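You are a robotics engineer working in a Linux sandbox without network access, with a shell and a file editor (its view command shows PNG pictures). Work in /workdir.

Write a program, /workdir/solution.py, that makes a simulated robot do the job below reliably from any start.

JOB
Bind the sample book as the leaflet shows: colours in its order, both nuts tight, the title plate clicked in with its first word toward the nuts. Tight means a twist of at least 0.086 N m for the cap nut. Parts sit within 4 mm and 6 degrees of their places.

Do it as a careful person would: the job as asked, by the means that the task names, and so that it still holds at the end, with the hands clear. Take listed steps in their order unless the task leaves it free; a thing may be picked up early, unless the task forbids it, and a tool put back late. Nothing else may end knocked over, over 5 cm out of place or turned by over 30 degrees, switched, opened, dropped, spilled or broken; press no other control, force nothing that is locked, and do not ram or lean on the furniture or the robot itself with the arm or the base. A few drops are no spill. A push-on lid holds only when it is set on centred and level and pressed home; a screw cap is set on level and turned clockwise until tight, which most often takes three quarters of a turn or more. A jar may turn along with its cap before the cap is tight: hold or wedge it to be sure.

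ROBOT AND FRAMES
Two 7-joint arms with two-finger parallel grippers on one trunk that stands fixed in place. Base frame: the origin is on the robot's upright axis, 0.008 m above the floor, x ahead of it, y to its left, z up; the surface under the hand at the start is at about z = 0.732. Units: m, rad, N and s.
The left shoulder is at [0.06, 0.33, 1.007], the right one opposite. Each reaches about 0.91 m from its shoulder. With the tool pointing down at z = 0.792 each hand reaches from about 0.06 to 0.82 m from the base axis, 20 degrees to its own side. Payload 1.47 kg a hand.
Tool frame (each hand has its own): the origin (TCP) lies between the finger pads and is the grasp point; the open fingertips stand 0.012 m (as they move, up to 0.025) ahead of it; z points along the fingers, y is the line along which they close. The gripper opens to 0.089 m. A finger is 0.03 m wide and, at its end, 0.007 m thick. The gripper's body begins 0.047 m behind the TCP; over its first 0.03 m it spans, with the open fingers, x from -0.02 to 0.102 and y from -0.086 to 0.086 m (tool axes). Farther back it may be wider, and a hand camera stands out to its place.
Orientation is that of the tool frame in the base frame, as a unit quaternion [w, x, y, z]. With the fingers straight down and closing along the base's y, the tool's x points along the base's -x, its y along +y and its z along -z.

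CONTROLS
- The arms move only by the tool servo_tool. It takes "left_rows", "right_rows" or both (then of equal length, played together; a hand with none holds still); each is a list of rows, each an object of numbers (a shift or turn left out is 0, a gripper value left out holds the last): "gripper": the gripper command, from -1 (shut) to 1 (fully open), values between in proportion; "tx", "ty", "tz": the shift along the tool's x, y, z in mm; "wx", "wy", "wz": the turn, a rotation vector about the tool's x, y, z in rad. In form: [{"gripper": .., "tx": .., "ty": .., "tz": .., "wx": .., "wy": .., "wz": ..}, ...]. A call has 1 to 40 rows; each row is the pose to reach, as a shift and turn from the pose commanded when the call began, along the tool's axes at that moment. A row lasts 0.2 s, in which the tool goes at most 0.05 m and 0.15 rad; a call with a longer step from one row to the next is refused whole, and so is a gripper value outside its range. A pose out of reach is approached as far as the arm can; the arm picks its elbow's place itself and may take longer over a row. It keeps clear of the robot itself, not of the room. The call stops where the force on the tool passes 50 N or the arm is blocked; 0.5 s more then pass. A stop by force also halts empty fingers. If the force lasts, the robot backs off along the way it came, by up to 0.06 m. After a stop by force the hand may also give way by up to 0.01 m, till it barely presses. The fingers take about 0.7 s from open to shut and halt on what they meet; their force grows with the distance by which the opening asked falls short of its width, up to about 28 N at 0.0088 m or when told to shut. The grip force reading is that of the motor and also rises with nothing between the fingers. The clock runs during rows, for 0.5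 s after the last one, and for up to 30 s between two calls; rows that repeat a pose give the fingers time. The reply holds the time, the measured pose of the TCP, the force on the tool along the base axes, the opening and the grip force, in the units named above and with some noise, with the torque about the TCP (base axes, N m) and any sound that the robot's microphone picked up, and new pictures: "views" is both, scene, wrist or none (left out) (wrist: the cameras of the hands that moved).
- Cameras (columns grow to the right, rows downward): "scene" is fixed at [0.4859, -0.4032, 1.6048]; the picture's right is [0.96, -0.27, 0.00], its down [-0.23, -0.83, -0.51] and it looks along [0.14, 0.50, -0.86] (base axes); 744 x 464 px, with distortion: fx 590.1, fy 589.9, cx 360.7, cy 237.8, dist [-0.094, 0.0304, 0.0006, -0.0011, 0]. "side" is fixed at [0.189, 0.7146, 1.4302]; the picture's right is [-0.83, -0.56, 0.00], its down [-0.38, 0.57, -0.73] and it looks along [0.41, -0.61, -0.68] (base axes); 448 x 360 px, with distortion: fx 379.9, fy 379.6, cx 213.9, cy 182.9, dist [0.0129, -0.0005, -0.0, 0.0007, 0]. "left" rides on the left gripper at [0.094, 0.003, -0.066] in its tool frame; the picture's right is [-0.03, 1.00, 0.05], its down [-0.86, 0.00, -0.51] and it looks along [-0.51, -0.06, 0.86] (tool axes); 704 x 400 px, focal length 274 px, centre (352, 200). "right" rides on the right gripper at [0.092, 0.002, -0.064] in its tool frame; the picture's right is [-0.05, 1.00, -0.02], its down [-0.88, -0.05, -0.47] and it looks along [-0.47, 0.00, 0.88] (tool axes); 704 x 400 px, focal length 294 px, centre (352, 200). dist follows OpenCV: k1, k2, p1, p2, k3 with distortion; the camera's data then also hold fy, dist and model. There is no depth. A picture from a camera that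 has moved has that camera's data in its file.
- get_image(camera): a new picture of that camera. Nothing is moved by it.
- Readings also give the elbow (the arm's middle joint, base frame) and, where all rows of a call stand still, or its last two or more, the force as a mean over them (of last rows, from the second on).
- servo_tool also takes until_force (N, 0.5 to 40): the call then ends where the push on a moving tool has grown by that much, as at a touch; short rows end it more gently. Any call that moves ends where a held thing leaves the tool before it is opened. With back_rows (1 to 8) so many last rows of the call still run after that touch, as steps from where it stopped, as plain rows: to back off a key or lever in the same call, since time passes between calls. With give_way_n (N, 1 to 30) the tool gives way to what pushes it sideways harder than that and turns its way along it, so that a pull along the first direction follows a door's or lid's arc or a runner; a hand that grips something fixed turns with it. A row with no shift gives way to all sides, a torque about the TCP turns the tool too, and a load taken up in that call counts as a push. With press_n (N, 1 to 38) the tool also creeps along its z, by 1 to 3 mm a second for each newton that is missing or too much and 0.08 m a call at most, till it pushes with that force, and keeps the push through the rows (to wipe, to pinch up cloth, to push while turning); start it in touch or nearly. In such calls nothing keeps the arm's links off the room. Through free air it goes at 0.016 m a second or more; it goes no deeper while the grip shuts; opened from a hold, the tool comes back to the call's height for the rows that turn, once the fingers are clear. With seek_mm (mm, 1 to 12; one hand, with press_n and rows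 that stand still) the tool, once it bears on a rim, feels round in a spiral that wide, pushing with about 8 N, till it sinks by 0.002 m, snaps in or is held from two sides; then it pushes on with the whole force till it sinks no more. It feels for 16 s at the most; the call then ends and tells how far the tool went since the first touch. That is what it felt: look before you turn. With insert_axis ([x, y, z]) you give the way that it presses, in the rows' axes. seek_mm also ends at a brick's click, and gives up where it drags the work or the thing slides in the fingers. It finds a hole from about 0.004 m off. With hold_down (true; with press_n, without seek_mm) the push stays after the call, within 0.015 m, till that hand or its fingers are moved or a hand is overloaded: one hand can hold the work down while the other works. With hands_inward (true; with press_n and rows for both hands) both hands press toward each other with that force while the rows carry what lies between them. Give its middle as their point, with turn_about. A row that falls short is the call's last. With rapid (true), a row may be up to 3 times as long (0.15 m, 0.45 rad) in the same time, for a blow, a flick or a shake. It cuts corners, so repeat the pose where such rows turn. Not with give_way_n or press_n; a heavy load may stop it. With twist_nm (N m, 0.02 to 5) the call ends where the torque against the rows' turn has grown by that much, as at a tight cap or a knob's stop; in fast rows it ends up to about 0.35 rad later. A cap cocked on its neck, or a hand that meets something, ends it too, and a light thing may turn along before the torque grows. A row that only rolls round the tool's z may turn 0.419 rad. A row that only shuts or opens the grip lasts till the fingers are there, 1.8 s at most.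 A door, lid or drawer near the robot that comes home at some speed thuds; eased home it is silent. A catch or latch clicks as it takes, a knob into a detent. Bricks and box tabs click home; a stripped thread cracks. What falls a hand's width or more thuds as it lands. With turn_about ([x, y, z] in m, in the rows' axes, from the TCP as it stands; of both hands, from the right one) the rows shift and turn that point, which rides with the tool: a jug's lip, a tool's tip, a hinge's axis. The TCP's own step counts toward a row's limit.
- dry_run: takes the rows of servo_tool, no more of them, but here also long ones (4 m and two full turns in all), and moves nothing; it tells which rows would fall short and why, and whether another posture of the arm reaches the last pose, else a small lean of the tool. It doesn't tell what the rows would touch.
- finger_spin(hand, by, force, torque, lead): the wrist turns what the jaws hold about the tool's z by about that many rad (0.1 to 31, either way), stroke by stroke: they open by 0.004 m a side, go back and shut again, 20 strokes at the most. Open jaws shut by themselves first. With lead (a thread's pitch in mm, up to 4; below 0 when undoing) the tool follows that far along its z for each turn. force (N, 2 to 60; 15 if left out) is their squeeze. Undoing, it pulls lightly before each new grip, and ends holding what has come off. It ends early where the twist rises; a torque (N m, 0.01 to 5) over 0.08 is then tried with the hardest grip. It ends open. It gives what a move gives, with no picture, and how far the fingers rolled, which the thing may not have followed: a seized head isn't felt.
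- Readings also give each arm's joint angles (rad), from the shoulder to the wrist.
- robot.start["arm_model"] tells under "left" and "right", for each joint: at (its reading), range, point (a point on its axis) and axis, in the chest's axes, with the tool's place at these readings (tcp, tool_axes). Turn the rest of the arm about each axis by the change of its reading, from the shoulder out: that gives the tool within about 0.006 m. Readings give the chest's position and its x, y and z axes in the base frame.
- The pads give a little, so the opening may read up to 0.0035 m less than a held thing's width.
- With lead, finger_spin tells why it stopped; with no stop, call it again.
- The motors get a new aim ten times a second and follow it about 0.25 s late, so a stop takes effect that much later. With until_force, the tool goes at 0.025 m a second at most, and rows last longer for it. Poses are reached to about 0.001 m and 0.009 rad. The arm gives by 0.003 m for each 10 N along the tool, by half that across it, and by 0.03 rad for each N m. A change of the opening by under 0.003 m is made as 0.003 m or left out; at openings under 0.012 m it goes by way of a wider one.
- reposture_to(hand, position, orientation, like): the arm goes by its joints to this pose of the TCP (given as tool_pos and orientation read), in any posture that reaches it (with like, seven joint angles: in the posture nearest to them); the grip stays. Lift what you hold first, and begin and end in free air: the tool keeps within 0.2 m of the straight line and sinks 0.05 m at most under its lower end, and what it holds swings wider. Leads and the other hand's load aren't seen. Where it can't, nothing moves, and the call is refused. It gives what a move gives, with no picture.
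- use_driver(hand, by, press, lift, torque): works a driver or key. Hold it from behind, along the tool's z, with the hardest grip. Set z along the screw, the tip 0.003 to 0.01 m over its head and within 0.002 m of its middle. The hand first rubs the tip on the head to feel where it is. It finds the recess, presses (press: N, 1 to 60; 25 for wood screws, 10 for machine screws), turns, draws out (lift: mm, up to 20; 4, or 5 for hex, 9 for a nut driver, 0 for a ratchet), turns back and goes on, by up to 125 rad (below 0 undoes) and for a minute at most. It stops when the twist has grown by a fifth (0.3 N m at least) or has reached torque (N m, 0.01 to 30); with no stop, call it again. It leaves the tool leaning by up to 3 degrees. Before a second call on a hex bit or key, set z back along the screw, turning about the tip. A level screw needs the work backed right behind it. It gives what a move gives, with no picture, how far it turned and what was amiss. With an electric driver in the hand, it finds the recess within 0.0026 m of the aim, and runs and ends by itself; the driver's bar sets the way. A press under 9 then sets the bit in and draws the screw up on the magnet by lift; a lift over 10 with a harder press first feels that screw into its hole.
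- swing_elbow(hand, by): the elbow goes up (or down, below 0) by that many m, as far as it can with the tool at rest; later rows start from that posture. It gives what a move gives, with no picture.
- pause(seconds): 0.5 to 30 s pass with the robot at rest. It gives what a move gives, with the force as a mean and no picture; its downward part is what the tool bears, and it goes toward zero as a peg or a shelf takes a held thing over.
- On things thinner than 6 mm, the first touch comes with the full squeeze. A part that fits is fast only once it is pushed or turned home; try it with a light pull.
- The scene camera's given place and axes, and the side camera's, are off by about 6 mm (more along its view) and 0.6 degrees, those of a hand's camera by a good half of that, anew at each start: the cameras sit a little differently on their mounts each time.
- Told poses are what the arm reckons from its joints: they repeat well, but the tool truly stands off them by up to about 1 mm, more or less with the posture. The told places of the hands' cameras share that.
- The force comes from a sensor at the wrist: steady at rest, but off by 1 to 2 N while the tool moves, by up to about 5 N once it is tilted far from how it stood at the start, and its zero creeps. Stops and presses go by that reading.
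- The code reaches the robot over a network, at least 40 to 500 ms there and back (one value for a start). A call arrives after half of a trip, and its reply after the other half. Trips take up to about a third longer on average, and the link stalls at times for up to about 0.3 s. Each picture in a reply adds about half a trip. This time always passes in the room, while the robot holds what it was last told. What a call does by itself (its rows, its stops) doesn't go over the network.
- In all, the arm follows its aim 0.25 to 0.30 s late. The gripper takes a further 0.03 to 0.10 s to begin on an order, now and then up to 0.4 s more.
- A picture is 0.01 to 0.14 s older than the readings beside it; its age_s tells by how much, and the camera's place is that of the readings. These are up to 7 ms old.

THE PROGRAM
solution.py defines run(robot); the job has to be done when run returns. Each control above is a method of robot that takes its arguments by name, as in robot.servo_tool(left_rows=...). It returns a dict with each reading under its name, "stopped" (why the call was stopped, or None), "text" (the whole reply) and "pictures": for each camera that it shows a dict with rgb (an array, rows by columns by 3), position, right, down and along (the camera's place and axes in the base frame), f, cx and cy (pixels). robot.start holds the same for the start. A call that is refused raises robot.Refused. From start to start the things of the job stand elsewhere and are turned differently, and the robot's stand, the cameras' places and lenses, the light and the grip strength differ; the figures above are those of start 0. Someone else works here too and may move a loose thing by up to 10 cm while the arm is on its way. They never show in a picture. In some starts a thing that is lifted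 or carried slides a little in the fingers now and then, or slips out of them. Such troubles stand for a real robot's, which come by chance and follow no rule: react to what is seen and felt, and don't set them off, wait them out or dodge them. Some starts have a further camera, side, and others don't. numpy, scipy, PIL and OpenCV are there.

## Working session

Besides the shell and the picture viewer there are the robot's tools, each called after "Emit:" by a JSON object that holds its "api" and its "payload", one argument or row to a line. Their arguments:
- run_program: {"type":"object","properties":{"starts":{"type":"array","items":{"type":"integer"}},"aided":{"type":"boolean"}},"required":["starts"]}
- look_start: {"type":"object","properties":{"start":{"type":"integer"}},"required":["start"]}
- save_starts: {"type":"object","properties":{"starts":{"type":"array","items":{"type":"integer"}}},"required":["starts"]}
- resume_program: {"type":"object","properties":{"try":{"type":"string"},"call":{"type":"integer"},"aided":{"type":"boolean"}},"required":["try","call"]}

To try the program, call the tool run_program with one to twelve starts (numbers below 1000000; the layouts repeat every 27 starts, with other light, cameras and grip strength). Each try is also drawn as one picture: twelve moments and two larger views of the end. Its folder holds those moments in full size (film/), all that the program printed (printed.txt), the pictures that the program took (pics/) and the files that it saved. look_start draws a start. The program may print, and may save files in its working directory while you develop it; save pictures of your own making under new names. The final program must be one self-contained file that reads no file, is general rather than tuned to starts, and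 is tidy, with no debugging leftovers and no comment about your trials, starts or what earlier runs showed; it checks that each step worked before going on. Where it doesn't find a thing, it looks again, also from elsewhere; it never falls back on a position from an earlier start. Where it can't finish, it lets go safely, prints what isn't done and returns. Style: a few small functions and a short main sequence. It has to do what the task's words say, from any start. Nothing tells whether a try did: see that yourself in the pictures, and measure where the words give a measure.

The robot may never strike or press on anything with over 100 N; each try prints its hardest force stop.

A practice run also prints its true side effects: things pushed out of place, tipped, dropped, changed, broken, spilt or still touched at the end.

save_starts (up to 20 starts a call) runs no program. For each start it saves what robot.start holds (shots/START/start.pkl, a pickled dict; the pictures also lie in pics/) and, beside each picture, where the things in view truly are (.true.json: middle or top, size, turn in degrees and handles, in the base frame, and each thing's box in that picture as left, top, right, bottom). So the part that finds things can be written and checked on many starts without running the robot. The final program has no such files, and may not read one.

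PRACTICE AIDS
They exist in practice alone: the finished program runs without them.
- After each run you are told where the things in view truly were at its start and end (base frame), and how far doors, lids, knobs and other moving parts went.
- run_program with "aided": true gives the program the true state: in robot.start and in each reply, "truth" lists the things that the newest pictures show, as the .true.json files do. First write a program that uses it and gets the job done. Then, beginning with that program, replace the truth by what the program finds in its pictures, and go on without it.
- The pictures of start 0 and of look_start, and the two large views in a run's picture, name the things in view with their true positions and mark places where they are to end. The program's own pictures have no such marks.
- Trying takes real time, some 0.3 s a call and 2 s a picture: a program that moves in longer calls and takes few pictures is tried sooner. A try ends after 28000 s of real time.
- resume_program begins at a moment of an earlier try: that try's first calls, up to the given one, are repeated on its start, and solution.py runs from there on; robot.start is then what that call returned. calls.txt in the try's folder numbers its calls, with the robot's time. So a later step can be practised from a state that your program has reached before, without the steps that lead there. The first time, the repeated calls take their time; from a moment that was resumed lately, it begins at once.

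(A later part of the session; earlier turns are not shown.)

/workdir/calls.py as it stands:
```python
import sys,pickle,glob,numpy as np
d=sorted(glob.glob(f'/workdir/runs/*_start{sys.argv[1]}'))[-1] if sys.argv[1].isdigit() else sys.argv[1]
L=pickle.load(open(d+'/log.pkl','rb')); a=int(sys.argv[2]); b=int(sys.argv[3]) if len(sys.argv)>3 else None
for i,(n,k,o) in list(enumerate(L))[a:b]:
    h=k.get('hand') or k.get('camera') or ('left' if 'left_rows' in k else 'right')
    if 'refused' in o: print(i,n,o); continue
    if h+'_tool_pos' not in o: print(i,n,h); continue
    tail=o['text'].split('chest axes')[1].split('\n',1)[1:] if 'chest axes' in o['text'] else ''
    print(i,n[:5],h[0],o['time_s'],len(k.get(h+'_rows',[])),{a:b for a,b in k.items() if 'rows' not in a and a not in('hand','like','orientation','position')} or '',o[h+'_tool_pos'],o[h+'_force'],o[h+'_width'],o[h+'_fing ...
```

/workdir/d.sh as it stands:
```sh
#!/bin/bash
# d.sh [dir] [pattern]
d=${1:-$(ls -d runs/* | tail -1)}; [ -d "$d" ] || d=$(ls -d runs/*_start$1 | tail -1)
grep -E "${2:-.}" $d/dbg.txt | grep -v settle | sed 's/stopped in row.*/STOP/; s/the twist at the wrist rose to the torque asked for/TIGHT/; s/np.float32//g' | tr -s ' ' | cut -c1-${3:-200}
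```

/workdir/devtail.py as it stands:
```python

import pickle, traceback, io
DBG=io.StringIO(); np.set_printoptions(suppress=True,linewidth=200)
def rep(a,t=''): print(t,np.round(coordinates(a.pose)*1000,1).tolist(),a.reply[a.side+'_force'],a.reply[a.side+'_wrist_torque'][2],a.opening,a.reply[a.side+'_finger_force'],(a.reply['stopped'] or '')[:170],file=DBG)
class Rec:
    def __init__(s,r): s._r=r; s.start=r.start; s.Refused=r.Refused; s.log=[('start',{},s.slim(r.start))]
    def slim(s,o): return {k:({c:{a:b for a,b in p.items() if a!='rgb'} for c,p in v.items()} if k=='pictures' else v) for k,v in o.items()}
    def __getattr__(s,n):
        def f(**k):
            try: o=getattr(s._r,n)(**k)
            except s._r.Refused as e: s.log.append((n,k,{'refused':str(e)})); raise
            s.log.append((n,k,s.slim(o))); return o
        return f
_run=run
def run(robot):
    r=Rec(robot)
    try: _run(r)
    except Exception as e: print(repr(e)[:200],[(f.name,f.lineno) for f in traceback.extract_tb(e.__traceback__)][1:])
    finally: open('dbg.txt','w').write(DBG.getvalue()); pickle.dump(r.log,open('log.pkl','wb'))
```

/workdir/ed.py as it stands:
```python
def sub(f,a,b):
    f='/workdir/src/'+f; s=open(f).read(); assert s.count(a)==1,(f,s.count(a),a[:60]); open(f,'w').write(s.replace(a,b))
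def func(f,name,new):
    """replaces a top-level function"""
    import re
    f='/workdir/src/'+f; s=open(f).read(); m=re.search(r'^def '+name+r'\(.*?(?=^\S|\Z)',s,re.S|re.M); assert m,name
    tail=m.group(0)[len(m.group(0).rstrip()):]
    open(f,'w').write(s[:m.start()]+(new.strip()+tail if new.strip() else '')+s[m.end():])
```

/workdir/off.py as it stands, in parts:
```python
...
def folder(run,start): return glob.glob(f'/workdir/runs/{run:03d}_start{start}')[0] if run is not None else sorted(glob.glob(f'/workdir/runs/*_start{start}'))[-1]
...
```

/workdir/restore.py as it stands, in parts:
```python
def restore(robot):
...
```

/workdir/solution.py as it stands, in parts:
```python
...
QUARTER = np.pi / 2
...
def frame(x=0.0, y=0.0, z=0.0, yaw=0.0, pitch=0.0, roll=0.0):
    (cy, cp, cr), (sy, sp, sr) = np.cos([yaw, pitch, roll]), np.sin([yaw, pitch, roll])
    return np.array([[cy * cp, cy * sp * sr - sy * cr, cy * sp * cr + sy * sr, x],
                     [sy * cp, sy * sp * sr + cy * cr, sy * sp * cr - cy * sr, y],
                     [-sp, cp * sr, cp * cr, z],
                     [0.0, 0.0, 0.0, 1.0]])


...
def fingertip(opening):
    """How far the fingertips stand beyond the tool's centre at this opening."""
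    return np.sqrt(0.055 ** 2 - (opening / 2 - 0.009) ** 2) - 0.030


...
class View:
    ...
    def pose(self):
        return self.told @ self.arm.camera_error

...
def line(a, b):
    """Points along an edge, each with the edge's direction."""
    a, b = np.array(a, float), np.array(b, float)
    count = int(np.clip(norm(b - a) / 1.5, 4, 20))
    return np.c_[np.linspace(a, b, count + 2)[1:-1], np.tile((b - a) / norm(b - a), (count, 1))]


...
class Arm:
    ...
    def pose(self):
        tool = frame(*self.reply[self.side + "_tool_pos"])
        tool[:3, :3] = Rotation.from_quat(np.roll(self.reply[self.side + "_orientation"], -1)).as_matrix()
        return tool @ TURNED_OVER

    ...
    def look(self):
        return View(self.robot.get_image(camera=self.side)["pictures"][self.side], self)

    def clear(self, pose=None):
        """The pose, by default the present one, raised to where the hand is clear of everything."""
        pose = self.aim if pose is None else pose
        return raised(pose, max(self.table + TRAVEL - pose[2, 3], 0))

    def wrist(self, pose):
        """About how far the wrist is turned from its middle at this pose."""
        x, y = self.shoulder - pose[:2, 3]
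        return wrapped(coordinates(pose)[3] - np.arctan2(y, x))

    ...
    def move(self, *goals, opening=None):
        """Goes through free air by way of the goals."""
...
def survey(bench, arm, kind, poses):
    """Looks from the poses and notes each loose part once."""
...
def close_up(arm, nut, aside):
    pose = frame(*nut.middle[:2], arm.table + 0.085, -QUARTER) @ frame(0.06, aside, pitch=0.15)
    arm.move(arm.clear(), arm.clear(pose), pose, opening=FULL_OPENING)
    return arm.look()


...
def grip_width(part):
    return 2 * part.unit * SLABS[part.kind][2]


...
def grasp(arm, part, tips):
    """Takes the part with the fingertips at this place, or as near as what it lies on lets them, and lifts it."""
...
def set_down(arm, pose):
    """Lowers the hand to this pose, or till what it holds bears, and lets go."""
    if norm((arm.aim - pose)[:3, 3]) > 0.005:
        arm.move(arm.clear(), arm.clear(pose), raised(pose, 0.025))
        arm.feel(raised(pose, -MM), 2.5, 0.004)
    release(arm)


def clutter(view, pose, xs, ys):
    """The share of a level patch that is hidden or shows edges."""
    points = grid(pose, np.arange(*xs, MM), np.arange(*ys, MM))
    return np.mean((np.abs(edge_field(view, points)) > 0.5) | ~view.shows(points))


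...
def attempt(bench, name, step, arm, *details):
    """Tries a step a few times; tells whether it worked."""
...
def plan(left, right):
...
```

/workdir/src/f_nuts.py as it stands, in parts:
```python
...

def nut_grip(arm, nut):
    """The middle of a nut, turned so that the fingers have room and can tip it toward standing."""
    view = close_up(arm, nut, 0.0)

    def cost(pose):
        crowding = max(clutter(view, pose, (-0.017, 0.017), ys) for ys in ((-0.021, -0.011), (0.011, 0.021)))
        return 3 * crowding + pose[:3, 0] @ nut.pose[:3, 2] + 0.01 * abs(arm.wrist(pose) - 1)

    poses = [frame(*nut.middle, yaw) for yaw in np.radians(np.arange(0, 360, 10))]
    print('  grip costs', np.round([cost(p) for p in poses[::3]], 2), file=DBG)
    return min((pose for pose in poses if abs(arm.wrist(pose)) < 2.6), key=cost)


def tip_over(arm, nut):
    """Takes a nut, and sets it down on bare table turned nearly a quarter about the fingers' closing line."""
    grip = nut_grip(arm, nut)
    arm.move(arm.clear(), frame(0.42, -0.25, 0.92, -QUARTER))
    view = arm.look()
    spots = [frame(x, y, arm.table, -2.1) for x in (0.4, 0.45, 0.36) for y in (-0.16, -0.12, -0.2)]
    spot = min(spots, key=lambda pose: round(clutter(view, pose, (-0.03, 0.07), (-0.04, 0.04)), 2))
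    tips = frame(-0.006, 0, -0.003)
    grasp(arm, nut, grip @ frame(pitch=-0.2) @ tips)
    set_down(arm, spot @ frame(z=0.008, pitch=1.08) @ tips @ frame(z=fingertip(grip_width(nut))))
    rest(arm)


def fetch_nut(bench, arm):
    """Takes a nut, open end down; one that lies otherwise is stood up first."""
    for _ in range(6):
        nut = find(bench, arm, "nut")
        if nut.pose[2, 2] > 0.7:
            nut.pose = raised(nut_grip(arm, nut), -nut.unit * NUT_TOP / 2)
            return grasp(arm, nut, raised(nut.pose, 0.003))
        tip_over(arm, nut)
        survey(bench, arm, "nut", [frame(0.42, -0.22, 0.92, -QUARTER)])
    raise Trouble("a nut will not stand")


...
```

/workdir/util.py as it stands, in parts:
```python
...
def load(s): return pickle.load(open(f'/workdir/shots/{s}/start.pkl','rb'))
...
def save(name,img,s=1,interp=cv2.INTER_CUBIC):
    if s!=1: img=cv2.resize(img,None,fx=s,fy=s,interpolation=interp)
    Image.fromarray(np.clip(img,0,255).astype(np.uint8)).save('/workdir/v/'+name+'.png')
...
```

```bash
cd /workdir; ./d.sh 24 '==|!!|nut|spin|sunk|grasp|held|seat|laid|press' 150
```

```text
== first nut 765.5 1
 nut 1 [ 0.5677 -0.0942 0.0152] [ 0. 0. -1.] 0.36
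 nut 1 [ 0.5704 -0.0908 0.0139] [0. 0. 1.] 0.98
found nut None [ 0.5704 -0.0908 0.7643] 0.0 0.98
 grasp [ -0.2 -1.5 -27.9 -0.4 -1.5 -1.3] -0.0004 20.6 [0.6, 1.1, 0.4]
 held [ -1.4 0.1 -27.2 0. -0. 0. ] 0.59
 held [ -0.1 0.3 -27.7 0. -0. 0. ] 0.68
 held [ -0. 0.3 -28.2 0. -0. 0. ] 0.69
 sunk [ 0.00050433 -0.00033909 0.00442235]
spin 14.992 [406.1, -17.5, 826.1, 2389.9, 17.4, 6.0] [0.4, 1.4, -0.1] 0.02 0.0248 0.0 
spin 15.917 [403.6, -19.1, 824.5, 2046.1, 10.7, 9.9] [0.3, 1.2, -0.1] 0.02 0.0248 0.0 TIGHT
== second nut 955.7 47
 nut 1 [ 0.485 -0.2204 0.0074] [ 0. 0. -1.] 0.45
 nut 1 [ 0.4848 -0.2206 0.0067] [0. 0. 1.] 0.74
 nut 36 [ 0.485 -0.2212 0.007 ] [-1. 0. 0.] 0.65
found nut None [ 0.485 -0.2212 0.7573] 180.0 0.65
 grasp [ 12.1 2.6 -23.8 3133.8 1373.2 -359.2] 0.0023 25.7 [0.1, 1.4, 0.0]
!! second nut: the right arm fell short (STOP
== second nut 996.2 65
 nut 1 [ 0.4846 -0.2196 0.0148] [ 0. 0. -1.] 0.42
 nut 1 [ 0.4851 -0.2207 0.0066] [0. 0. 1.] 0.7
 nut 36 [ 0.4852 -0.2212 0.007 ] [-1. 0. 0.] 0.71
found nut None [ 0.4852 -0.2212 0.7573] 180.0 0.71
 grasp [ 13. 2.3 -23.5 3135.5 1369.2 -353.6] -0.0088 0.1 [0.4, 1.4, -0.1]
!! second nut: the fingers did not close on the nut 91
== second nut 1031.7 92
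 nut 1 [ 0.4613 -0.3152 0.007 ] [ 0. 0. -1.] 0.41
 nut 1 [ 0.4592 -0.3115 0.0068] [0. 0. 1.] 0.63
 nut 36 [ 0.4593 -0.3112 0.007 ] [ 0.5 -0.87 0. ] 0.71
found nut None [ 0.4593 -0.3112 0.7573] -60.0 0.71
 grasp [ 12.6 3. -23.1 -3115.4 1371.1 -322.2] 0.0023 26.3 [0.1, 1.1, 0.2]
!! second nut: the right arm fell short (STOP
== second nut 1082.8 119
 nut 1 [ 0.462 -0.3163 0.0069] [ 0. 0. -1.] 0.41
 nut 1 [ 0.4605 -0.313 0.0068] [0. 0. 1.] 0.65
 nut 36 [ 0.4609 -0.3127 0.0065] [ 0.5 -0.87 0. ] 0.68
found nut None [ 0.4609 -0.3127 0.7569] -60.0 0.68
 grasp [ 12.4 1.9 -24. -3135.1 1373. -343.5] 0.0023 24.5 [0.2, 1.1, 0.2]
!! second nut: the right arm fell short (STOP
```

```bash
cd /workdir && python - <<'E'
import pickle,numpy as np
L=pickle.load(open('runs/033_start24/log.pkl','rb'))
for i in list(range(53,66))+list(range(86,92)):
    n,k,o=L[i]
    if 'right_tool_pos' in o: print(i,o['time_s'],len(k.get('right_rows',[])),o['right_tool_pos'],o['right_width'],o['right_joint angles'],o['right_elbow'],(o['stopped'] or '')[11:80])
print(L[0][2]['arm_model']['right'] if 'arm_model' in L[0][2] else '')
E
ls runs/033_start24/film
```

```text
53 969.1 6 [0.42, -0.2501, 0.9204] 0.0888 [0.827, -0.337, -0.579, 2.466, -0.223, 0.972, -1.168] [0.044, -0.3901, 1.298] 
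55 972.8 15 [0.4756, -0.218, 0.7924] 0.0227 [0.927, 0.155, -0.621, 2.531, -0.098, 0.332, -2.384] [0.1369, -0.2781, 1.2901] 
56 974.5 6 [0.4756, -0.2179, 0.7782] 0.0227 [0.955, 0.213, -0.635, 2.532, 0.0, 0.284, -2.452] [0.145, -0.2641, 1.284] 
57 975.7 2 [0.4756, -0.2179, 0.7783] 0.0179 [0.955, 0.213, -0.635, 2.534, 0.0, 0.284, -2.45] [0.145, -0.2641, 1.284] 
58 977.2 5 [0.475, -0.2174, 0.8658] 0.0179 [1.023, -0.089, -0.724, 2.48, -0.321, 0.595, -2.239] [0.097, -0.337, 1.3019] 
59 982.9 26 [0.3997, -0.2129, 0.8596] 0.0179 [0.813, -0.3, -0.866, 2.766, 1.114, 0.702, -2.281] [0.052, -0.397, 1.2971] row 21 (right hand): the arm was blocked (forearm on something outsid
60 988.1 23 [0.4748, -0.2181, 0.8026] 0.0179 [0.862, 0.11, -0.567, 2.532, -0.171, 0.36, -2.332] [0.131, -0.29, 1.293] 
61 990.3 7 [0.4754, -0.2177, 0.7784] 0.0179 [0.826, 0.195, -0.52, 2.536, -0.094, 0.278, -2.379] [0.1481, -0.273, 1.286] row 7 (right hand): the force on the tool changed by as much as was a
62 991.5 2 [0.4754, -0.2177, 0.7783] 0.0248 [0.826, 0.195, -0.52, 2.536, -0.094, 0.278, -2.379] [0.1481, -0.273, 1.286] 
63 993.0 5 [0.4748, -0.2175, 0.8652] 0.0244 [0.857, -0.082, -0.56, 2.487, -0.297, 0.581, -2.257] [0.0942, -0.3331, 1.3031] 
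64 996.2 13 [0.5503, -0.2997, 0.9199] 0.0248 [0.684, 0.148, -0.648, 2.037, 0.106, 0.988, -1.592] [0.1459, -0.301, 1.2911] 
65 998.7 7 [0.5175, -0.2042, 0.8352] 0.0884 [0.771, 0.229, -0.564, 2.217, 0.401, 0.742, -1.653] [0.158, -0.274, 1.282] 
86 1023.7 6 [0.4749, -0.2174, 0.7776] 0.0237 [0.965, 0.215, -0.642, 2.538, -0.003, 0.274, -2.447] [0.1449, -0.2629, 1.2841] row 6 (right hand): the force on the tool changed by as much as was a
87 1024.9 3 [0.475, -0.2174, 0.7777] 0.0237 [0.965, 0.215, -0.642, 2.538, -0.003, 0.274, -2.447] [0.1449, -0.2629, 1.2841] 
88 1026.2 2 [0.475, -0.2174, 0.7777] 0.0068 [0.965, 0.215, -0.642, 2.538, -0.003, 0.274, -2.447] [0.1449, -0.2629, 1.2841] 
89 1027.2 2 [0.475, -0.2174, 0.7777] 0.0068 [0.965, 0.215, -0.642, 2.538, -0.003, 0.274, -2.447] [0.1449, -0.2629, 1.2841] 
90 1028.1 2 [0.475, -0.2174, 0.7777] 0.0068 [0.965, 0.215, -0.642, 2.538, -0.003, 0.274, -2.447] [0.1449, -0.2629, 1.2841] 
91 1031.7 15 [0.5502, -0.3003, 0.9192] 0.0068 [0.894, 0.187, -0.874, 2.033, 0.171, 0.998, -1.642] [0.1461, -0.2869, 1.289] 
{'at': [0.59812, -0.49306, -0.27594, 2.21552, -0.13125, 1.40447, -2.76565], 'range': [[-3.05433, 3.05433], [-2.02458, 2.05949], [-3.05433, 3.05433], [-0.05236, 3.15905], [-3.05433, 3.05433], [-1.65806, 3.10669], [-3.05433, 3.05433]], 'point': [[0.06, -0.33, 0.0], [0.06, -0.33, 0.0], [-0.0546, -0.4081, 0.2581], [-0.0098, -0.3948, 0.282], [0.32, -0.2758, 0.3011], [0.32, -0.2758, 0.3011], [0.3907, -0.2479, 0.2041]], 'axis': [[0.0, 0.0, 1.0], [-0.563, 0.8264, 0.0], [-0.3912, -0.2665, 0.8809], [-0.3434, 0.9303, 0.1289], [0.9175, 0.3616, -0.1655], [-0.3667, 0.9303, -0.0001], [0.0001, -0.0001, -1.0]], 'slides': [False, False, False, False, False, False, False], 'tcp': [0.3907, -0.2479, 0.0543], 'tool_axes': [[-1.0, 0.0004, -0.0001], [0.0004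, 1.0, -0.0001], [0.0001, -0.0001, -1.0]]}
00_0s.png
01_38s.png
02_84s.png
03_122s.png
04_180s.png
05_251s.png
06_389s.png
07_536s.png
08_666s.png
09_780s.png
10_1001s.png
11_1138s.png
```

View /workdir/runs/033_start24/film.png

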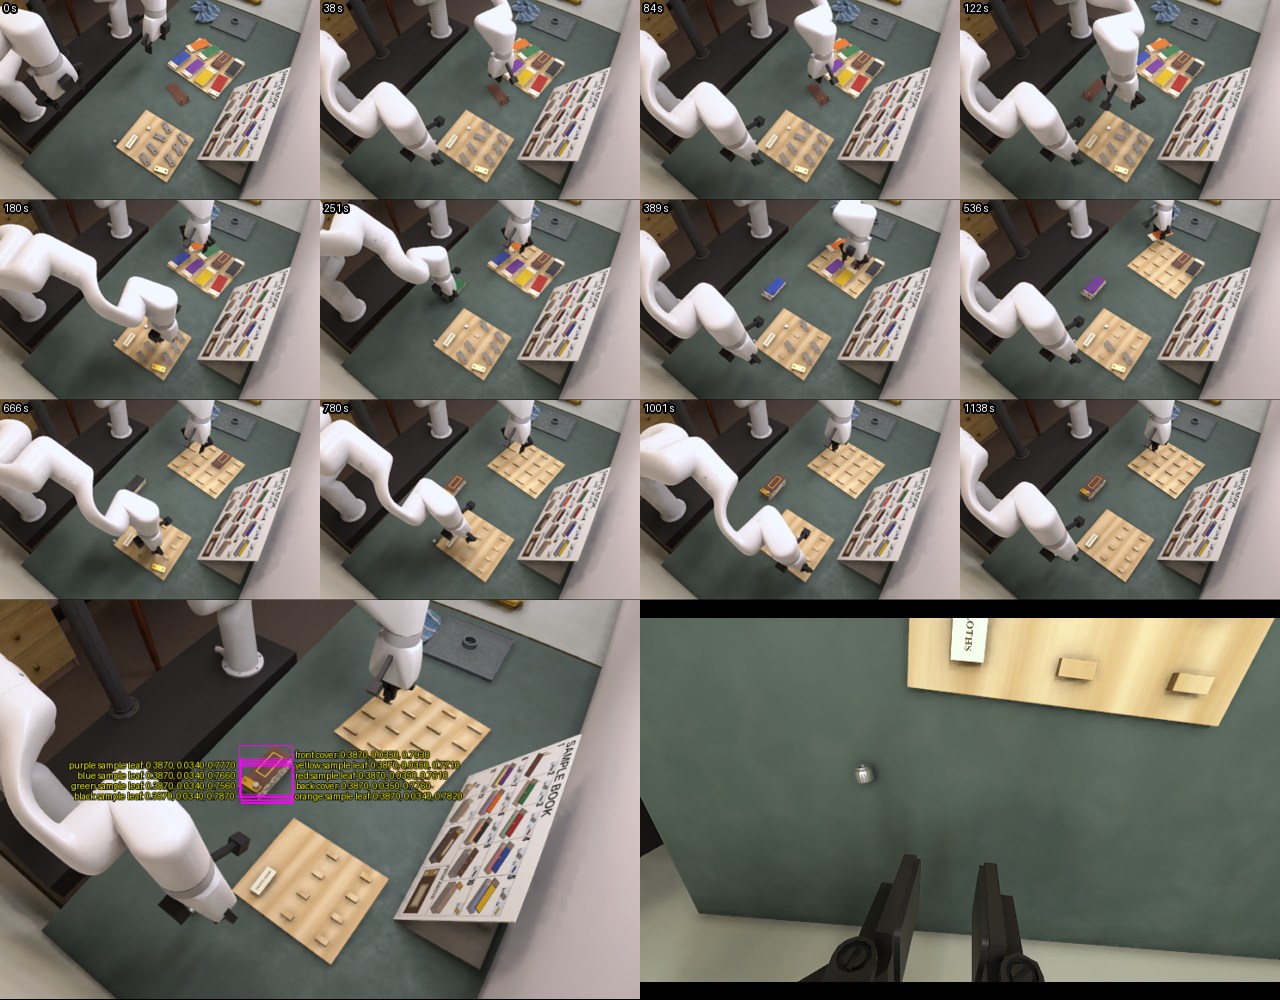

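```bash
cd /workdir && python - <<'E'
from ed import *
func('f_nuts.py','nut_grip','''
def nut_grip(arm, nut):
    """The middle of a nut, turned so that the fingers have room and can tip it toward standing."""
    view = close_up(arm, nut, 0.0)

    def cost(pose):
        crowding = max(clutter(view, pose, (-0.017, 0.017), ys) for ys in ((-0.021, -0.011), (0.011, 0.021)))
        return 3 * crowding + norm(pose[:3, 0] + nut.pose[:3, 2]) + 0.01 * abs(arm.wrist(pose) - 1)

    poses = [frame(*nut.middle, yaw) for yaw in np.radians(np.arange(0, 360, 10))]
    return min((pose for pose in poses if -2.6 < arm.wrist(pose) < 2.9), key=cost)
''')
func('f_nuts.py','tip_over','''
def tip_over(arm, nut):
    """Takes a nut, and sets it down on bare table turned nearly a quarter about the fingers' closing line."""
    arm.move(arm.clear(), frame(0.45, -0.25, 0.92, -QUARTER))
    view = arm.look()
    spots = [frame(x, y, arm.table, -0.7) for x in (0.42, 0.38) for y in (-0.2, -0.24, -0.16)]
    spot = min(spots, key=lambda pose: round(clutter(view, pose, (-0.03, 0.06), (-0.03, 0.03)), 2))
    tips = frame(-0.007, 0, -0.004)
    grasp(arm, nut, nut_grip(arm, nut) @ frame(pitch=-0.15) @ tips)
    set_down(arm, spot @ frame(z=0.008, pitch=1.1) @ tips @ frame(z=fingertip(grip_width(nut))))
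    arm.loose = [replace(nut, pose=spot)]
''')
sub('f_nuts.py','''        survey(bench, arm, "nut", [frame(0.42, -0.22, 0.92, -QUARTER)])
''','')
E
cat > t2.py <<'E'

def run(robot):
    bench,left,right=restore(robot); left.aim=left.pose; right.aim=right.pose; bench.book.nuts=1
    for st in plan(left,right)[-3:]:
        if not attempt(bench,*st): break
E
cat src/*.py restore.py t2.py devtail.py > solution.py; sed -n '523,527p' runs/033_start24/calls.txt | cut -c1-100
```

```text
523 950.6 s finger_spin
524 955.7 s servo_tool
525 960.7 s servo_tool
526 963.2 s servo_tool
527 963.3 s get_image
```

Emit:
{"api": "resume_program", "payload": {
  "try": "033_start24",
  "call": 525
}}

```text
start 24: the program ran to its end; ended at 1379 s after 152 calls; force stops 0; side effects: none; picture: runs/034_start24/film.png
truly, at the start (base frame, m): back cover middle [0.576, 0.136, 0.777], turned 155.0 degrees; green sample leaf middle [0.579, 0.452, 0.77], turned 71.0 degrees; spacer middle [0.631, -0.046, 0.767], turned -118.0 degrees; red sample leaf middle [0.716, 0.281, 0.77], turned 92.0 degrees; spacer middle [0.632, -0.1, 0.767], turned 98.0 degrees; blue sample leaf middle [0.476, 0.315, 0.77], turned 78.0 degrees; spacer middle [0.635, -0.158, 0.767], turned -105.0 degrees; yellow sample leaf middle [0.639, 0.296, 0.77], turned -97.0 degrees; spacer middle [0.635, -0.21, 0.767], turned 72.0 degrees; purple sample leaf middle [0.563, 0.306, 0.77], turned 80.0 degrees; spacer middle [0.714, -0.052, 0.767], turned 70.0 degrees; orange sample leaf middle [0.504, 0.464, 0.77], turned 62.0 degrees; spacer middle [0.721, -0.1, 0.767], turned -113.0 degrees; black sample leaf middle [0.737, 0.434, 0.77], turned -95.0 degrees; spacer middle [0.719, -0.156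, 0.767], turned 68.0 degrees; front cover middle [0.66, 0.442, 0.77], turned 81.0 degrees
truly, at the end (base frame, m): back cover middle [0.386, 0.036, 0.776], turned 87.0 degrees; green sample leaf middle [0.386, 0.035, 0.756], turned 87.0 degrees; red sample leaf middle [0.386, 0.035, 0.761], turned 87.0 degrees; blue sample leaf middle [0.386, 0.035, 0.766], turned 87.0 degrees; yellow sample leaf middle [0.386, 0.035, 0.772], turned 87.0 degrees; purple sample leaf middle [0.386, 0.035, 0.777], turned 87.0 degrees; orange sample leaf middle [0.386, 0.035, 0.782], turned 87.0 degrees; black sample leaf middle [0.386, 0.035, 0.787], turned 87.0 degrees; front cover middle [0.386, 0.036, 0.793], turned 87.0 degrees; spine bar middle [0.384, -0.019, 0.793], turned 87.0 degrees; cap nut middle [0.401, -0.019, 0.802], turned -146.0 degrees; cap nut middle [0.366, -0.018, 0.802], turned -70.0 degrees; title plate middle [0.387, 0.049, 0.798], turned 87.0 degrees; leaf board middle [0.608, 0.373, 0.759], turned -98.0 degrees; spine parts board middle [0.629, -0.127, 0.758], turned -91.0 degrees; sample book leaflet middle [0.892, 0.119, 0.881], turned -87.0 degrees
```

```bash
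cd /workdir; ./d.sh 24 '==|!!|nut|spin|sunk|grasp|held|seat|laid|press' 150
```

```text
== second nut 960.7 1
 nut 1 [ 0.4852 -0.2205 0.007 ] [ 0. 0. -1.] 0.44
 nut 1 [ 0.4852 -0.2205 0.007 ] [0. 0. 1.] 0.71
 nut 36 [ 0.4854 -0.2213 0.0067] [-1. 0. 0.] 0.7
found nut None [ 0.4854 -0.2213 0.757 ] 180.0 0.7
 grasp [ 14.2 0.4 -22.3 3111.9 1420.6 -23.7] -0.0004 20.3 [0.2, 1.4, 0.1]
 nut 1 [ 0.42 -0.247 0.007] [ 0. 0. -1.] 0.3
 nut 1 [ 0.4233 -0.2438 0.0064] [0. 0. 1.] 0.99
found nut None [ 0.4233 -0.2438 0.7567] 0.0 0.99
 grasp [ -0.2 -0.7 -28. -5.3 -1.8 6.1] -0.0 21.4 [0.3, 1.3, 0.0]
 held [ 0.2 0.5 -28.3 0. -0. 0. ] 0.72
 held [ 0.8 0. -28.5 0. -0. 0. ] 0.71
 held [ 1.3 0.4 -29. 0. -0. 0. ] 0.74
 sunk [ 0.00080147 -0.00263143 0.00601768]
spin 14.992 [367.2, -18.3, 824.9, 2381.7, 4.1, -5.9] [0.3, 1.2, -0.2] 0.02 0.0248 0.0 
spin 17.383 [365.8, -16.8, 822.9, -2456.3, 23.3, 6.2] [0.2, 1.4, -0.4] 0.02 0.0248 0.1 TIGHT
== tightening the nuts 1180.6 61
spin 1.815 [400.6, -18.7, 823.8, -1843.0, -6.4, -4.8] [0.0, 1.2, 0.1] 0.04 0.0248 0.1 TIGHT
spin 0.314 [365.5, -17.7, 823.7, -1393.8, -2.6, -3.1] [0.3, 1.4, 0.1] 0.04 0.0248 0.2 TIGHT
spin 0.035 [400.7, -19.2, 823.6, -1222.6, -2.1, 3.9] [0.2, 1.4, -0.1] 0.04 0.0248 0.1 TIGHT
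spin 0.035 [365.5, -18.2, 823.4, -1086.7, 1.0, 1.7] [0.0, 1.2, -0.1] 0.03 0.0248 0.0 TIGHT
== title plate 1296.4 107
 grasp [ 1.2 -0.3 -22.5 -9.2 -2.8 -2.8] -0.0004 27.3 [-0.3, 1.6, 0.1]
 held [ 1.7 0.2 -22.1 -1.3 -15.6 -0. ] 0.83
 seat [ 0. -0.2 4.2 -1.3 -62.8 0.1] 0.99
 held [ 0.6 0.1 -23.4 -1.4 2.1 -0.5] 0.88
 held [ 0.4 -0.1 -23.9 -1. 1. -0.9] 0.89
 laid [ 0.3 0.5 1.4 -0.7 6.4 10.2] 0.99
press snap [386.7, 47.5, 824.1, -1620.2, 55.3, 2.9] [-0.4, 0.1, 2.9] 0.03 0.0 21.9 STOP
```

```bash
cd /workdir && cat > endpic.py <<'E'
# python endpic.py start... : the two large end views of the newest run of each start
from off import *
ims=[]
for s in sys.argv[1:]:
    d=folder(None,int(s)) if s.isdigit() else s
    ims.append(np.array(Image.open(d+'/film.png').convert('RGB'))[600:])
save('a',tile(ims,1))
E
python endpic.py 24; ls -l --time-style=full-iso runs/034_start24/pics/*.png | awk '{print $7}' | sort | sed -n '1p;$p'; ls -l --time-style=full-iso runs/034_start24 | awk '{print $7,$9}'; python calls.py 24 36 60 | cut -c1-150 | grep -v image
```

```text
00:00:00.000000000
00:00:00.000000000
 
00:00:00.000000000 calls.txt
05:31:03.938167760 dbg.txt
05:31:35.749448589 film
00:00:00.000000000 film.png
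05:31:03.938885772 log.pkl
05:30:27.906099852 pics
04:24:15.185874157 printed.txt
04:24:14.903747963 solution.py
36 servo r 1015.6 8  [0.4616, -0.0542, 0.8657] [0.5, 1.3, -0.4] 0.0156 21.3  
38 servo r 1017.4 6  [0.3463, -0.0592, 0.8654] [0.3, 1.2, -0.5] 0.0156 21.0  
40 servo l 1022.6 21  [0.3894, 0.1095, 0.8657] [0.4, -0.3, 0.4] 0.0 23.0  
41 servo l 1023.8 3  [0.389, 0.1097, 0.8322] [0.1, -0.2, 0.6] 0.0 22.8  
42 servo l 1026.7 16 {'until_force': 2.0} [0.3894, 0.1095, 0.8145] [0.6, -0.2, 1.1] 0.0 22.9 stopped in row 12 (left hand): the force on the tool chan
43 servo l 1027.9 3  [0.3896, 0.1096, 0.8129] [0.2, 0.6, 3.9] 0.0 22.7  
44 servo r 1029.7 6  [0.4551, -0.0614, 0.8658] [0.3, 1.4, 0.1] 0.0156 20.6  
46 servo r 1031.5 6  [0.3399, -0.0596, 0.8657] [0.4, 1.6, -0.1] 0.0156 21.4  
48 servo r 1034.3 9  [0.3677, -0.0193, 0.8353] [0.4, 1.5, -0.1] 0.0156 21.2  
50 servo r 1036.0 5  [0.3671, -0.0189, 0.8357] [0.4, 1.5, 0.1] 0.0156 20.6  
51 servo r 1037.5 5  [0.3682, -0.0185, 0.8346] [0.5, 1.4, -0.3] 0.0156 20.7  
52 servo r 1039.0 5  [0.3678, -0.0184, 0.8356] [0.4, 1.3, -0.2] 0.0156 21.1  
54 servo r 1040.5 4 {'until_force': 1.5} [0.3679, -0.0184, 0.8302] [0.4, 1.4, -0.4] 0.0156 20.8  
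55 servo r 1041.9 3 {'until_force': 2.0} [0.3679, -0.0181, 0.8271] [0.8, 1.5, 0.0] 0.0152 21.0 stopped in row 3 (right hand): the force on the tool ch
56 servo r 1046.0 18 {'press_n': 3.0} [0.3678, -0.0176, 0.8266] [-1.3, 3.3, 2.7] 0.0152 20.5  
57 finge r 1100.5 0 {'by': 15.0, 'lead': 0.8, 'torque': 0.11} [0.3672, -0.0183, 0.8249] [0.3, 1.2, -0.2] 0.0248 0.0  
58 finge r 1177.4 0 {'by': 25.0, 'lead': 0.8, 'torque': 0.11} [0.3658, -0.0168, 0.8229] [0.2, 1.4, -0.4] 0.0248 0.1 the twist at the wrist rose to the
59 servo r 1180.6 13  [0.5504, -0.2997, 0.9207] [0.0, 1.2, -0.4] 0.0248 0.0  
```

View /workdir/v/a.png

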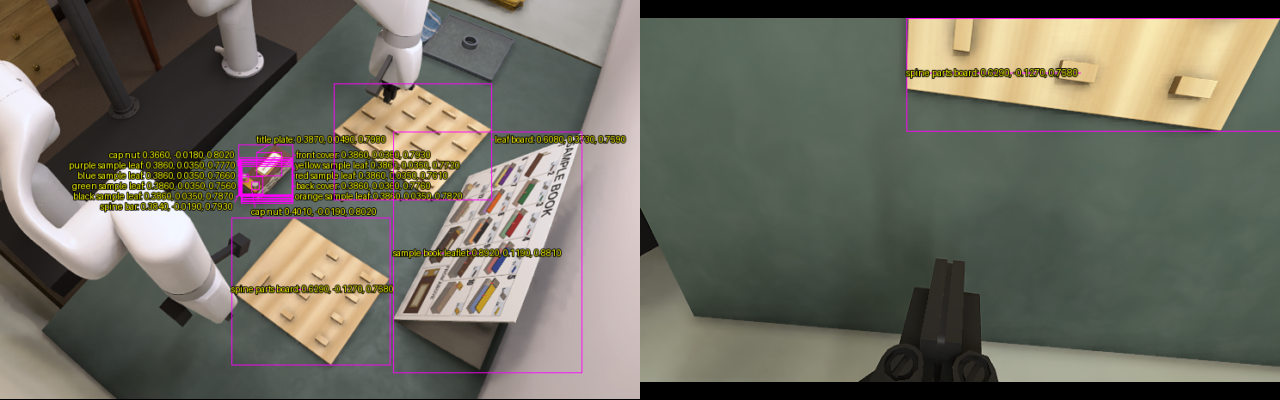

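```bash
cd /workdir && for d in runs/0[123]*; do echo "$(basename $d) $(stat -c %y $d/solution.py | cut -c9-19) $(stat -c %y $d/film | cut -c9-19) $(( $(stat -c %Y $d/film) - $(stat -c %Y $d/solution.py) ))s $(tail -1 $d/calls.txt | cut -d' ' -f1,2) pics $(ls $d/pics/*.png | wc -l)"; done | tail -32; uptime; ps aux --sort=-%cpu | head -5 | cut -c1-150
```

```text
013_start1 04 19:33:15 04 19:37:14 239s 95 174.6 pics 32
013_start10 04 19:33:14 04 19:34:08 54s 23 43.0 pics 14
013_start24 04 19:33:14 04 19:35:11 117s 76 121.5 pics 32
014_start1 04 19:43:05 04 19:48:09 304s 119 206.3 pics 37
014_start24 04 19:43:00 04 19:44:34 94s 54 84.9 pics 23
015_start1 04 19:49:44 04 19:57:57 493s 189 337.8 pics 1
016_start1 04 19:58:19 04 19:59:22 63s 43 71.1 pics 4
017_start1 04 20:00:34 04 20:04:36 242s 133 226.9 pics 14
018_start1 04 20:04:44 04 20:08:58 254s 199 333.3 pics 23
019_start1 04 20:10:28 04 20:27:44 1036s 434 731.0 pics 129
019_start24 04 20:10:30 04 20:11:34 64s 28 45.1 pics 13
020_start1 04 21:22:08 04 21:38:13 965s 478 802.3 pics 11
021_start1 04 21:38:44 04 21:47:39 535s 484 963.6 pics 4
022_start1 04 21:48:20 04 22:11:21 1381s 509 1010.2 pics 9
023_start1 04 22:13:10 04 22:30:29 1039s 561 1032.0 pics 13
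024_start1 04 22:36:10 04 23:40:06 3836s 589 1359.1 pics 39
025_start1 04 23:42:00 05 00:50:19 4099s 585 1352.7 pics 6
026_start1 05 00:52:17 05 00:54:50 153s 618 1401.7 pics 15
027_start1 05 00:55:43 05 00:59:50 247s 667 1508.2 pics 44
028_start1 05 01:00:34 05 01:04:30 236s 89 163.8 pics 35
028_start3 05 01:00:31 05 01:02:45 134s 66 118.1 pics 32
029_start1 05 01:06:06 05 01:10:51 285s 156 288.3 pics 51
029_start12 05 01:06:07 05 01:10:16 249s 122 229.5 pics 42
029_start13 05 01:06:06 05 01:11:12 306s 133 259.3 pics 46
030_start1 05 01:11:38 05 01:16:35 297s 680 1520.8 pics 49
031_start1 05 01:18:10 05 01:23:47 337s 671 1504.7 pics 40
032_start0 05 01:26:05 05 03:07:36 6091s 657 1619.2 pics 188
032_start10 05 01:26:10 05 01:32:27 377s 155 331.4 pics 77
032_start24 05 01:26:07 05 02:09:15 2588s 622 1118.8 pics 189
032_start25 05 01:26:09 05 01:28:56 167s 103 192.1 pics 41
033_start24 05 03:40:57 05 04:22:04 2467s 625 1137.7 pics 44
034_start24 05 04:24:14 05 05:31:35 4041s 677 1378.8 pics 44
 05:32:16 up 11:14,  0 users,  load average: 0.07, 0.03, 0.00
USER       PID %CPU %MEM    VSZ   RSS TTY      STAT START   TIME COMMAND
root         1  0.2  0.3  65708 13428 ?        S<Ll Jan04   1:42 /process_api --firecracker-init --addr 0.0.0.0:2024 --max-ws-buffer-size 32768 --bloc
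root      7153  0.1  0.0      0     0 ?        I    05:29   0:00 [kdamond.0]
root      3041  0.0  0.0      0     0 ?        I    Jan04   0:02 [kworker/0:2-events]
```

```bash
cd /workdir && cat > t1.py <<'E'

_plan=plan
def plan(l,r): return _plan(l,r)[:6]
E
cat src/*.py t1.py devtail.py > solution.py
```

```text
(no output)
```

Emit:
{"api": "run_program", "payload": {
  "starts": [10,25]
}}

```text
start 10: the program ran to its end; ended at 266 s after 132 calls; force stops 0; side effects: none; picture: runs/035_start10/film.png
truly, at the start (base frame, m): back cover middle [0.636, -0.015, 0.773], turned 141.0 degrees; green sample leaf middle [0.558, 0.207, 0.765], turned 66.0 degrees; spacer middle [0.616, -0.162, 0.764], turned 113.0 degrees; red sample leaf middle [0.75, 0.321, 0.765], turned 73.0 degrees; spacer middle [0.739, -0.299, 0.764], turned 111.0 degrees; blue sample leaf middle [0.825, 0.291, 0.765], turned 83.0 degrees; spacer middle [0.639, -0.258, 0.764], turned 77.0 degrees; yellow sample leaf middle [0.631, 0.178, 0.765], turned 77.0 degrees; spacer middle [0.647, -0.31, 0.764], turned -85.0 degrees; purple sample leaf middle [0.704, 0.164, 0.765], turned 84.0 degrees; spacer middle [0.71, -0.145, 0.764], turned -118.0 degrees; orange sample leaf middle [0.783, 0.138, 0.765], turned 71.0 degrees; spacer middle [0.714, -0.199, 0.764], turned -73.0 degrees; black sample leaf middle [0.674, 0.338, 0.765], turned -104.0 degrees; spacer middle [0.722, -0.248, 0.764], turned -46.0 degrees; front cover middle [0.599, 0.354, 0.765], turned 67.0 degrees
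truly, at the end (base frame, m): back cover middle [0.391, 0.037, 0.773], turned 90.0 degrees; green sample leaf middle [0.391, 0.036, 0.753], turned 90.0 degrees; spacer middle [0.391, -0.018, 0.754], turned 90.0 degrees; red sample leaf middle [0.688, 0.313, 0.765], turned 69.0 degrees; spacer middle [0.739, -0.299, 0.764], turned 111.0 degrees; blue sample leaf middle [0.761, 0.278, 0.765], turned 78.0 degrees; spacer middle [0.639, -0.258, 0.764], turned 77.0 degrees; yellow sample leaf middle [0.559, 0.181, 0.765], turned 73.0 degrees; spacer middle [0.647, -0.31, 0.764], turned -85.0 degrees; purple sample leaf middle [0.631, 0.161, 0.765], turned 80.0 degrees; spacer middle [0.71, -0.145, 0.764], turned -118.0 degrees; orange sample leaf middle [0.708, 0.129, 0.765], turned 66.0 degrees; spacer middle [0.714, -0.199, 0.764], turned -73.0 degrees; black sample leaf middle [0.615, 0.337, 0.765], turned -108.0 degrees; spacer middle [0.722, -0.248, 0.764], turned -46.0 degrees; front cover middle [0.541, 0.358, 0.765], turned 63.0 degrees
The book is bound.

start 25: the program ran to its end; ended at 361 s after 135 calls; force stops 0; side effects: none; picture: runs/035_start25/film.png
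truly, at the start (base frame, m): back cover middle [0.672, 0.038, 0.769], turned 166.0 degrees; green sample leaf middle [0.723, 0.264, 0.764], turned 68.0 degrees; spacer middle [0.675, -0.072, 0.761], turned -76.0 degrees; red sample leaf middle [0.852, 0.385, 0.764], turned -94.0 degrees; spacer middle [0.666, -0.127, 0.761], turned 86.0 degrees; blue sample leaf middle [0.689, 0.429, 0.764], turned -89.0 degrees; spacer middle [0.73, -0.247, 0.761], turned -108.0 degrees; yellow sample leaf middle [0.572, 0.309, 0.764], turned 68.0 degrees; spacer middle [0.751, -0.082, 0.761], turned -91.0 degrees; purple sample leaf middle [0.776, 0.406, 0.764], turned 84.0 degrees; spacer middle [0.744, -0.19, 0.761], turned 104.0 degrees; orange sample leaf middle [0.649, 0.284, 0.764], turned 71.0 degrees; spacer middle [0.743, -0.141, 0.761], turned 83.0 degrees; black sample leaf middle [0.798, 0.235, 0.764], turned 81.0 degrees; spacer middle [0.662, -0.176, 0.761], turned -131.0 degrees; front cover middle [0.62, 0.454, 0.764], turned 89.0 degrees
truly, at the end (base frame, m): back cover middle [0.55, 0.273, 0.792], turned 71.0 degrees; green sample leaf middle [0.723, 0.264, 0.764], turned 68.0 degrees; spacer middle [0.675, -0.072, 0.761], turned -76.0 degrees; red sample leaf middle [0.852, 0.385, 0.764], turned -94.0 degrees; spacer middle [0.666, -0.127, 0.761], turned 86.0 degrees; blue sample leaf middle [0.689, 0.429, 0.764], turned -89.0 degrees; spacer middle [0.73, -0.247, 0.761], turned -108.0 degrees; yellow sample leaf middle [0.572, 0.308, 0.764], turned 68.0 degrees; spacer middle [0.751, -0.082, 0.761], turned -91.0 degrees; purple sample leaf middle [0.776, 0.406, 0.764], turned 84.0 degrees; spacer middle [0.744, -0.19, 0.761], turned 104.0 degrees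; orange sample leaf middle [0.649, 0.284, 0.764], turned 71.0 degrees; spacer middle [0.743, -0.141, 0.761], turned 83.0 degrees; black sample leaf middle [0.798, 0.235, 0.764], turned 81.0 degrees; spacer middle [0.662, -0.176, 0.761], turned -131.0 degrees; front cover middle [0.62, 0.454, 0.764], turned 89.0 degrees
back cover: the left arm fell short (stopped in row 12 (left hand): the held thing left the tool; the commanded pose is now the measured one)
back cover: the back cover has slipped out of the fingers
back cover: the back cover has slipped out of the fingers
back cover: the back cover is not to be seen
Not done: back cover, finding the leaves, finding the spacers, leaf 1, spacer 1
```

```bash
cd /workdir; for s in 10 25; do ./d.sh $s '==|!!|grasp|held|book|caught|calib' 120; done
```

```text
== reading the leaflet 0.0 1
== back cover 14.8 8
calib left 0.7466 [ 2.3 -0.4 -5.4 -6.7 2.3 -0.2] 1.0402 0.91 [ 0.6358 -0.015 0.7466]
 grasp [-51.9 -0.4 -22.9 1. -0.6 4.4] -0.0082 2.9 [-0.7, -1.1, 2.8]
== finding the leaves 85.9 42
== finding the spacers 12.9 59
calib right 0.7487 [ -3.8 -0.8 -2.4 6.5 -1.8 -10.7] 1.0377 0.88 [0.39 0.0347 0.7487]
== leaf 1 124.8 90
 grasp [-42.7 -1. -18.6 4. -4.1 -4.8] -0.0001 24.8 [-0.1, 0.2, -0.3]
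 book 2 [ 389.8 -20.5 746.6 1568.2] 0.92
 held [-43.2 0.4 -18.1 -2.4 -14.1 -0.3] 0.87
 held [-42.7 0.4 -17.8 -8.9 -12.7 -7. ] 0.9
 held [-42.5 0.5 -17.9 -9.4 -14.3 -9.3] 0.79
 book 1 [ 389.9 -20. 746.6 1567.8] 0.91
== spacer 1 191.3 112
 grasp [ -0.9 1.1 -18.5 -3136.2 -1.1 -1.7] -0.0005 21.9 [0.4, 0.4, -0.3]
 book 2 [ 390.1 -19.5 748.7 1565.8] 0.86
 held [ -0.9 -0.1 -18.1 3139.6 -2.1 -1.6] 0.75
 held [ -0.8 0.6 -17.9 3139.5 -0.9 -2.3] 0.76
 caught 5.7
 held [ -1.5 0.1 -18.7 3139.2 -0.8 -2.1] 0.62
 book 1 [ 391.4 -17.5 748.7 1572.3] 0.88
== reading the leaflet 0.0 1
== back cover 15.1 8
calib left 0.7435 [ 0.6 0.8 3. -1.1 -1.8 -6.9] 0.995 0.91 [0.6723 0.0381 0.7435]
 grasp [-49. 0.4 -23.1 0.5 -2.5 -3.7] -0.0076 2.9 [0.4, 0.6, 2.5]
!! back cover: the left arm fell short (STOP
== back cover 72.7 37
calib left 0.7434 [ 0.4 1. 3. -0.6 -1.3 -5.5] 0.9953 0.91 [0.4052 0.0341 0.7434]
 grasp [-49.3 0.6 -23.3 0.3 -1.3 -4.3] -0.0076 3.4 [0.7, 0.1, 3.3]
!! back cover: the back cover has slipped out of the fingers 68
== back cover 139.9 69
calib left 0.7437 [ 1. 1.3 3. -1.4 -3.4 -5.6] 0.9951 0.91 [0.4266 0.0972 0.7437]
 grasp [-49.1 0.4 -23.2 3.8 -4.2 1.4] -0.0076 3.0 [-0.5, -0.1, 3.7]
!! back cover: the back cover has slipped out of the fingers 98
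== back cover 201.7 99
!! back cover: the back cover is not to be seen 135
```

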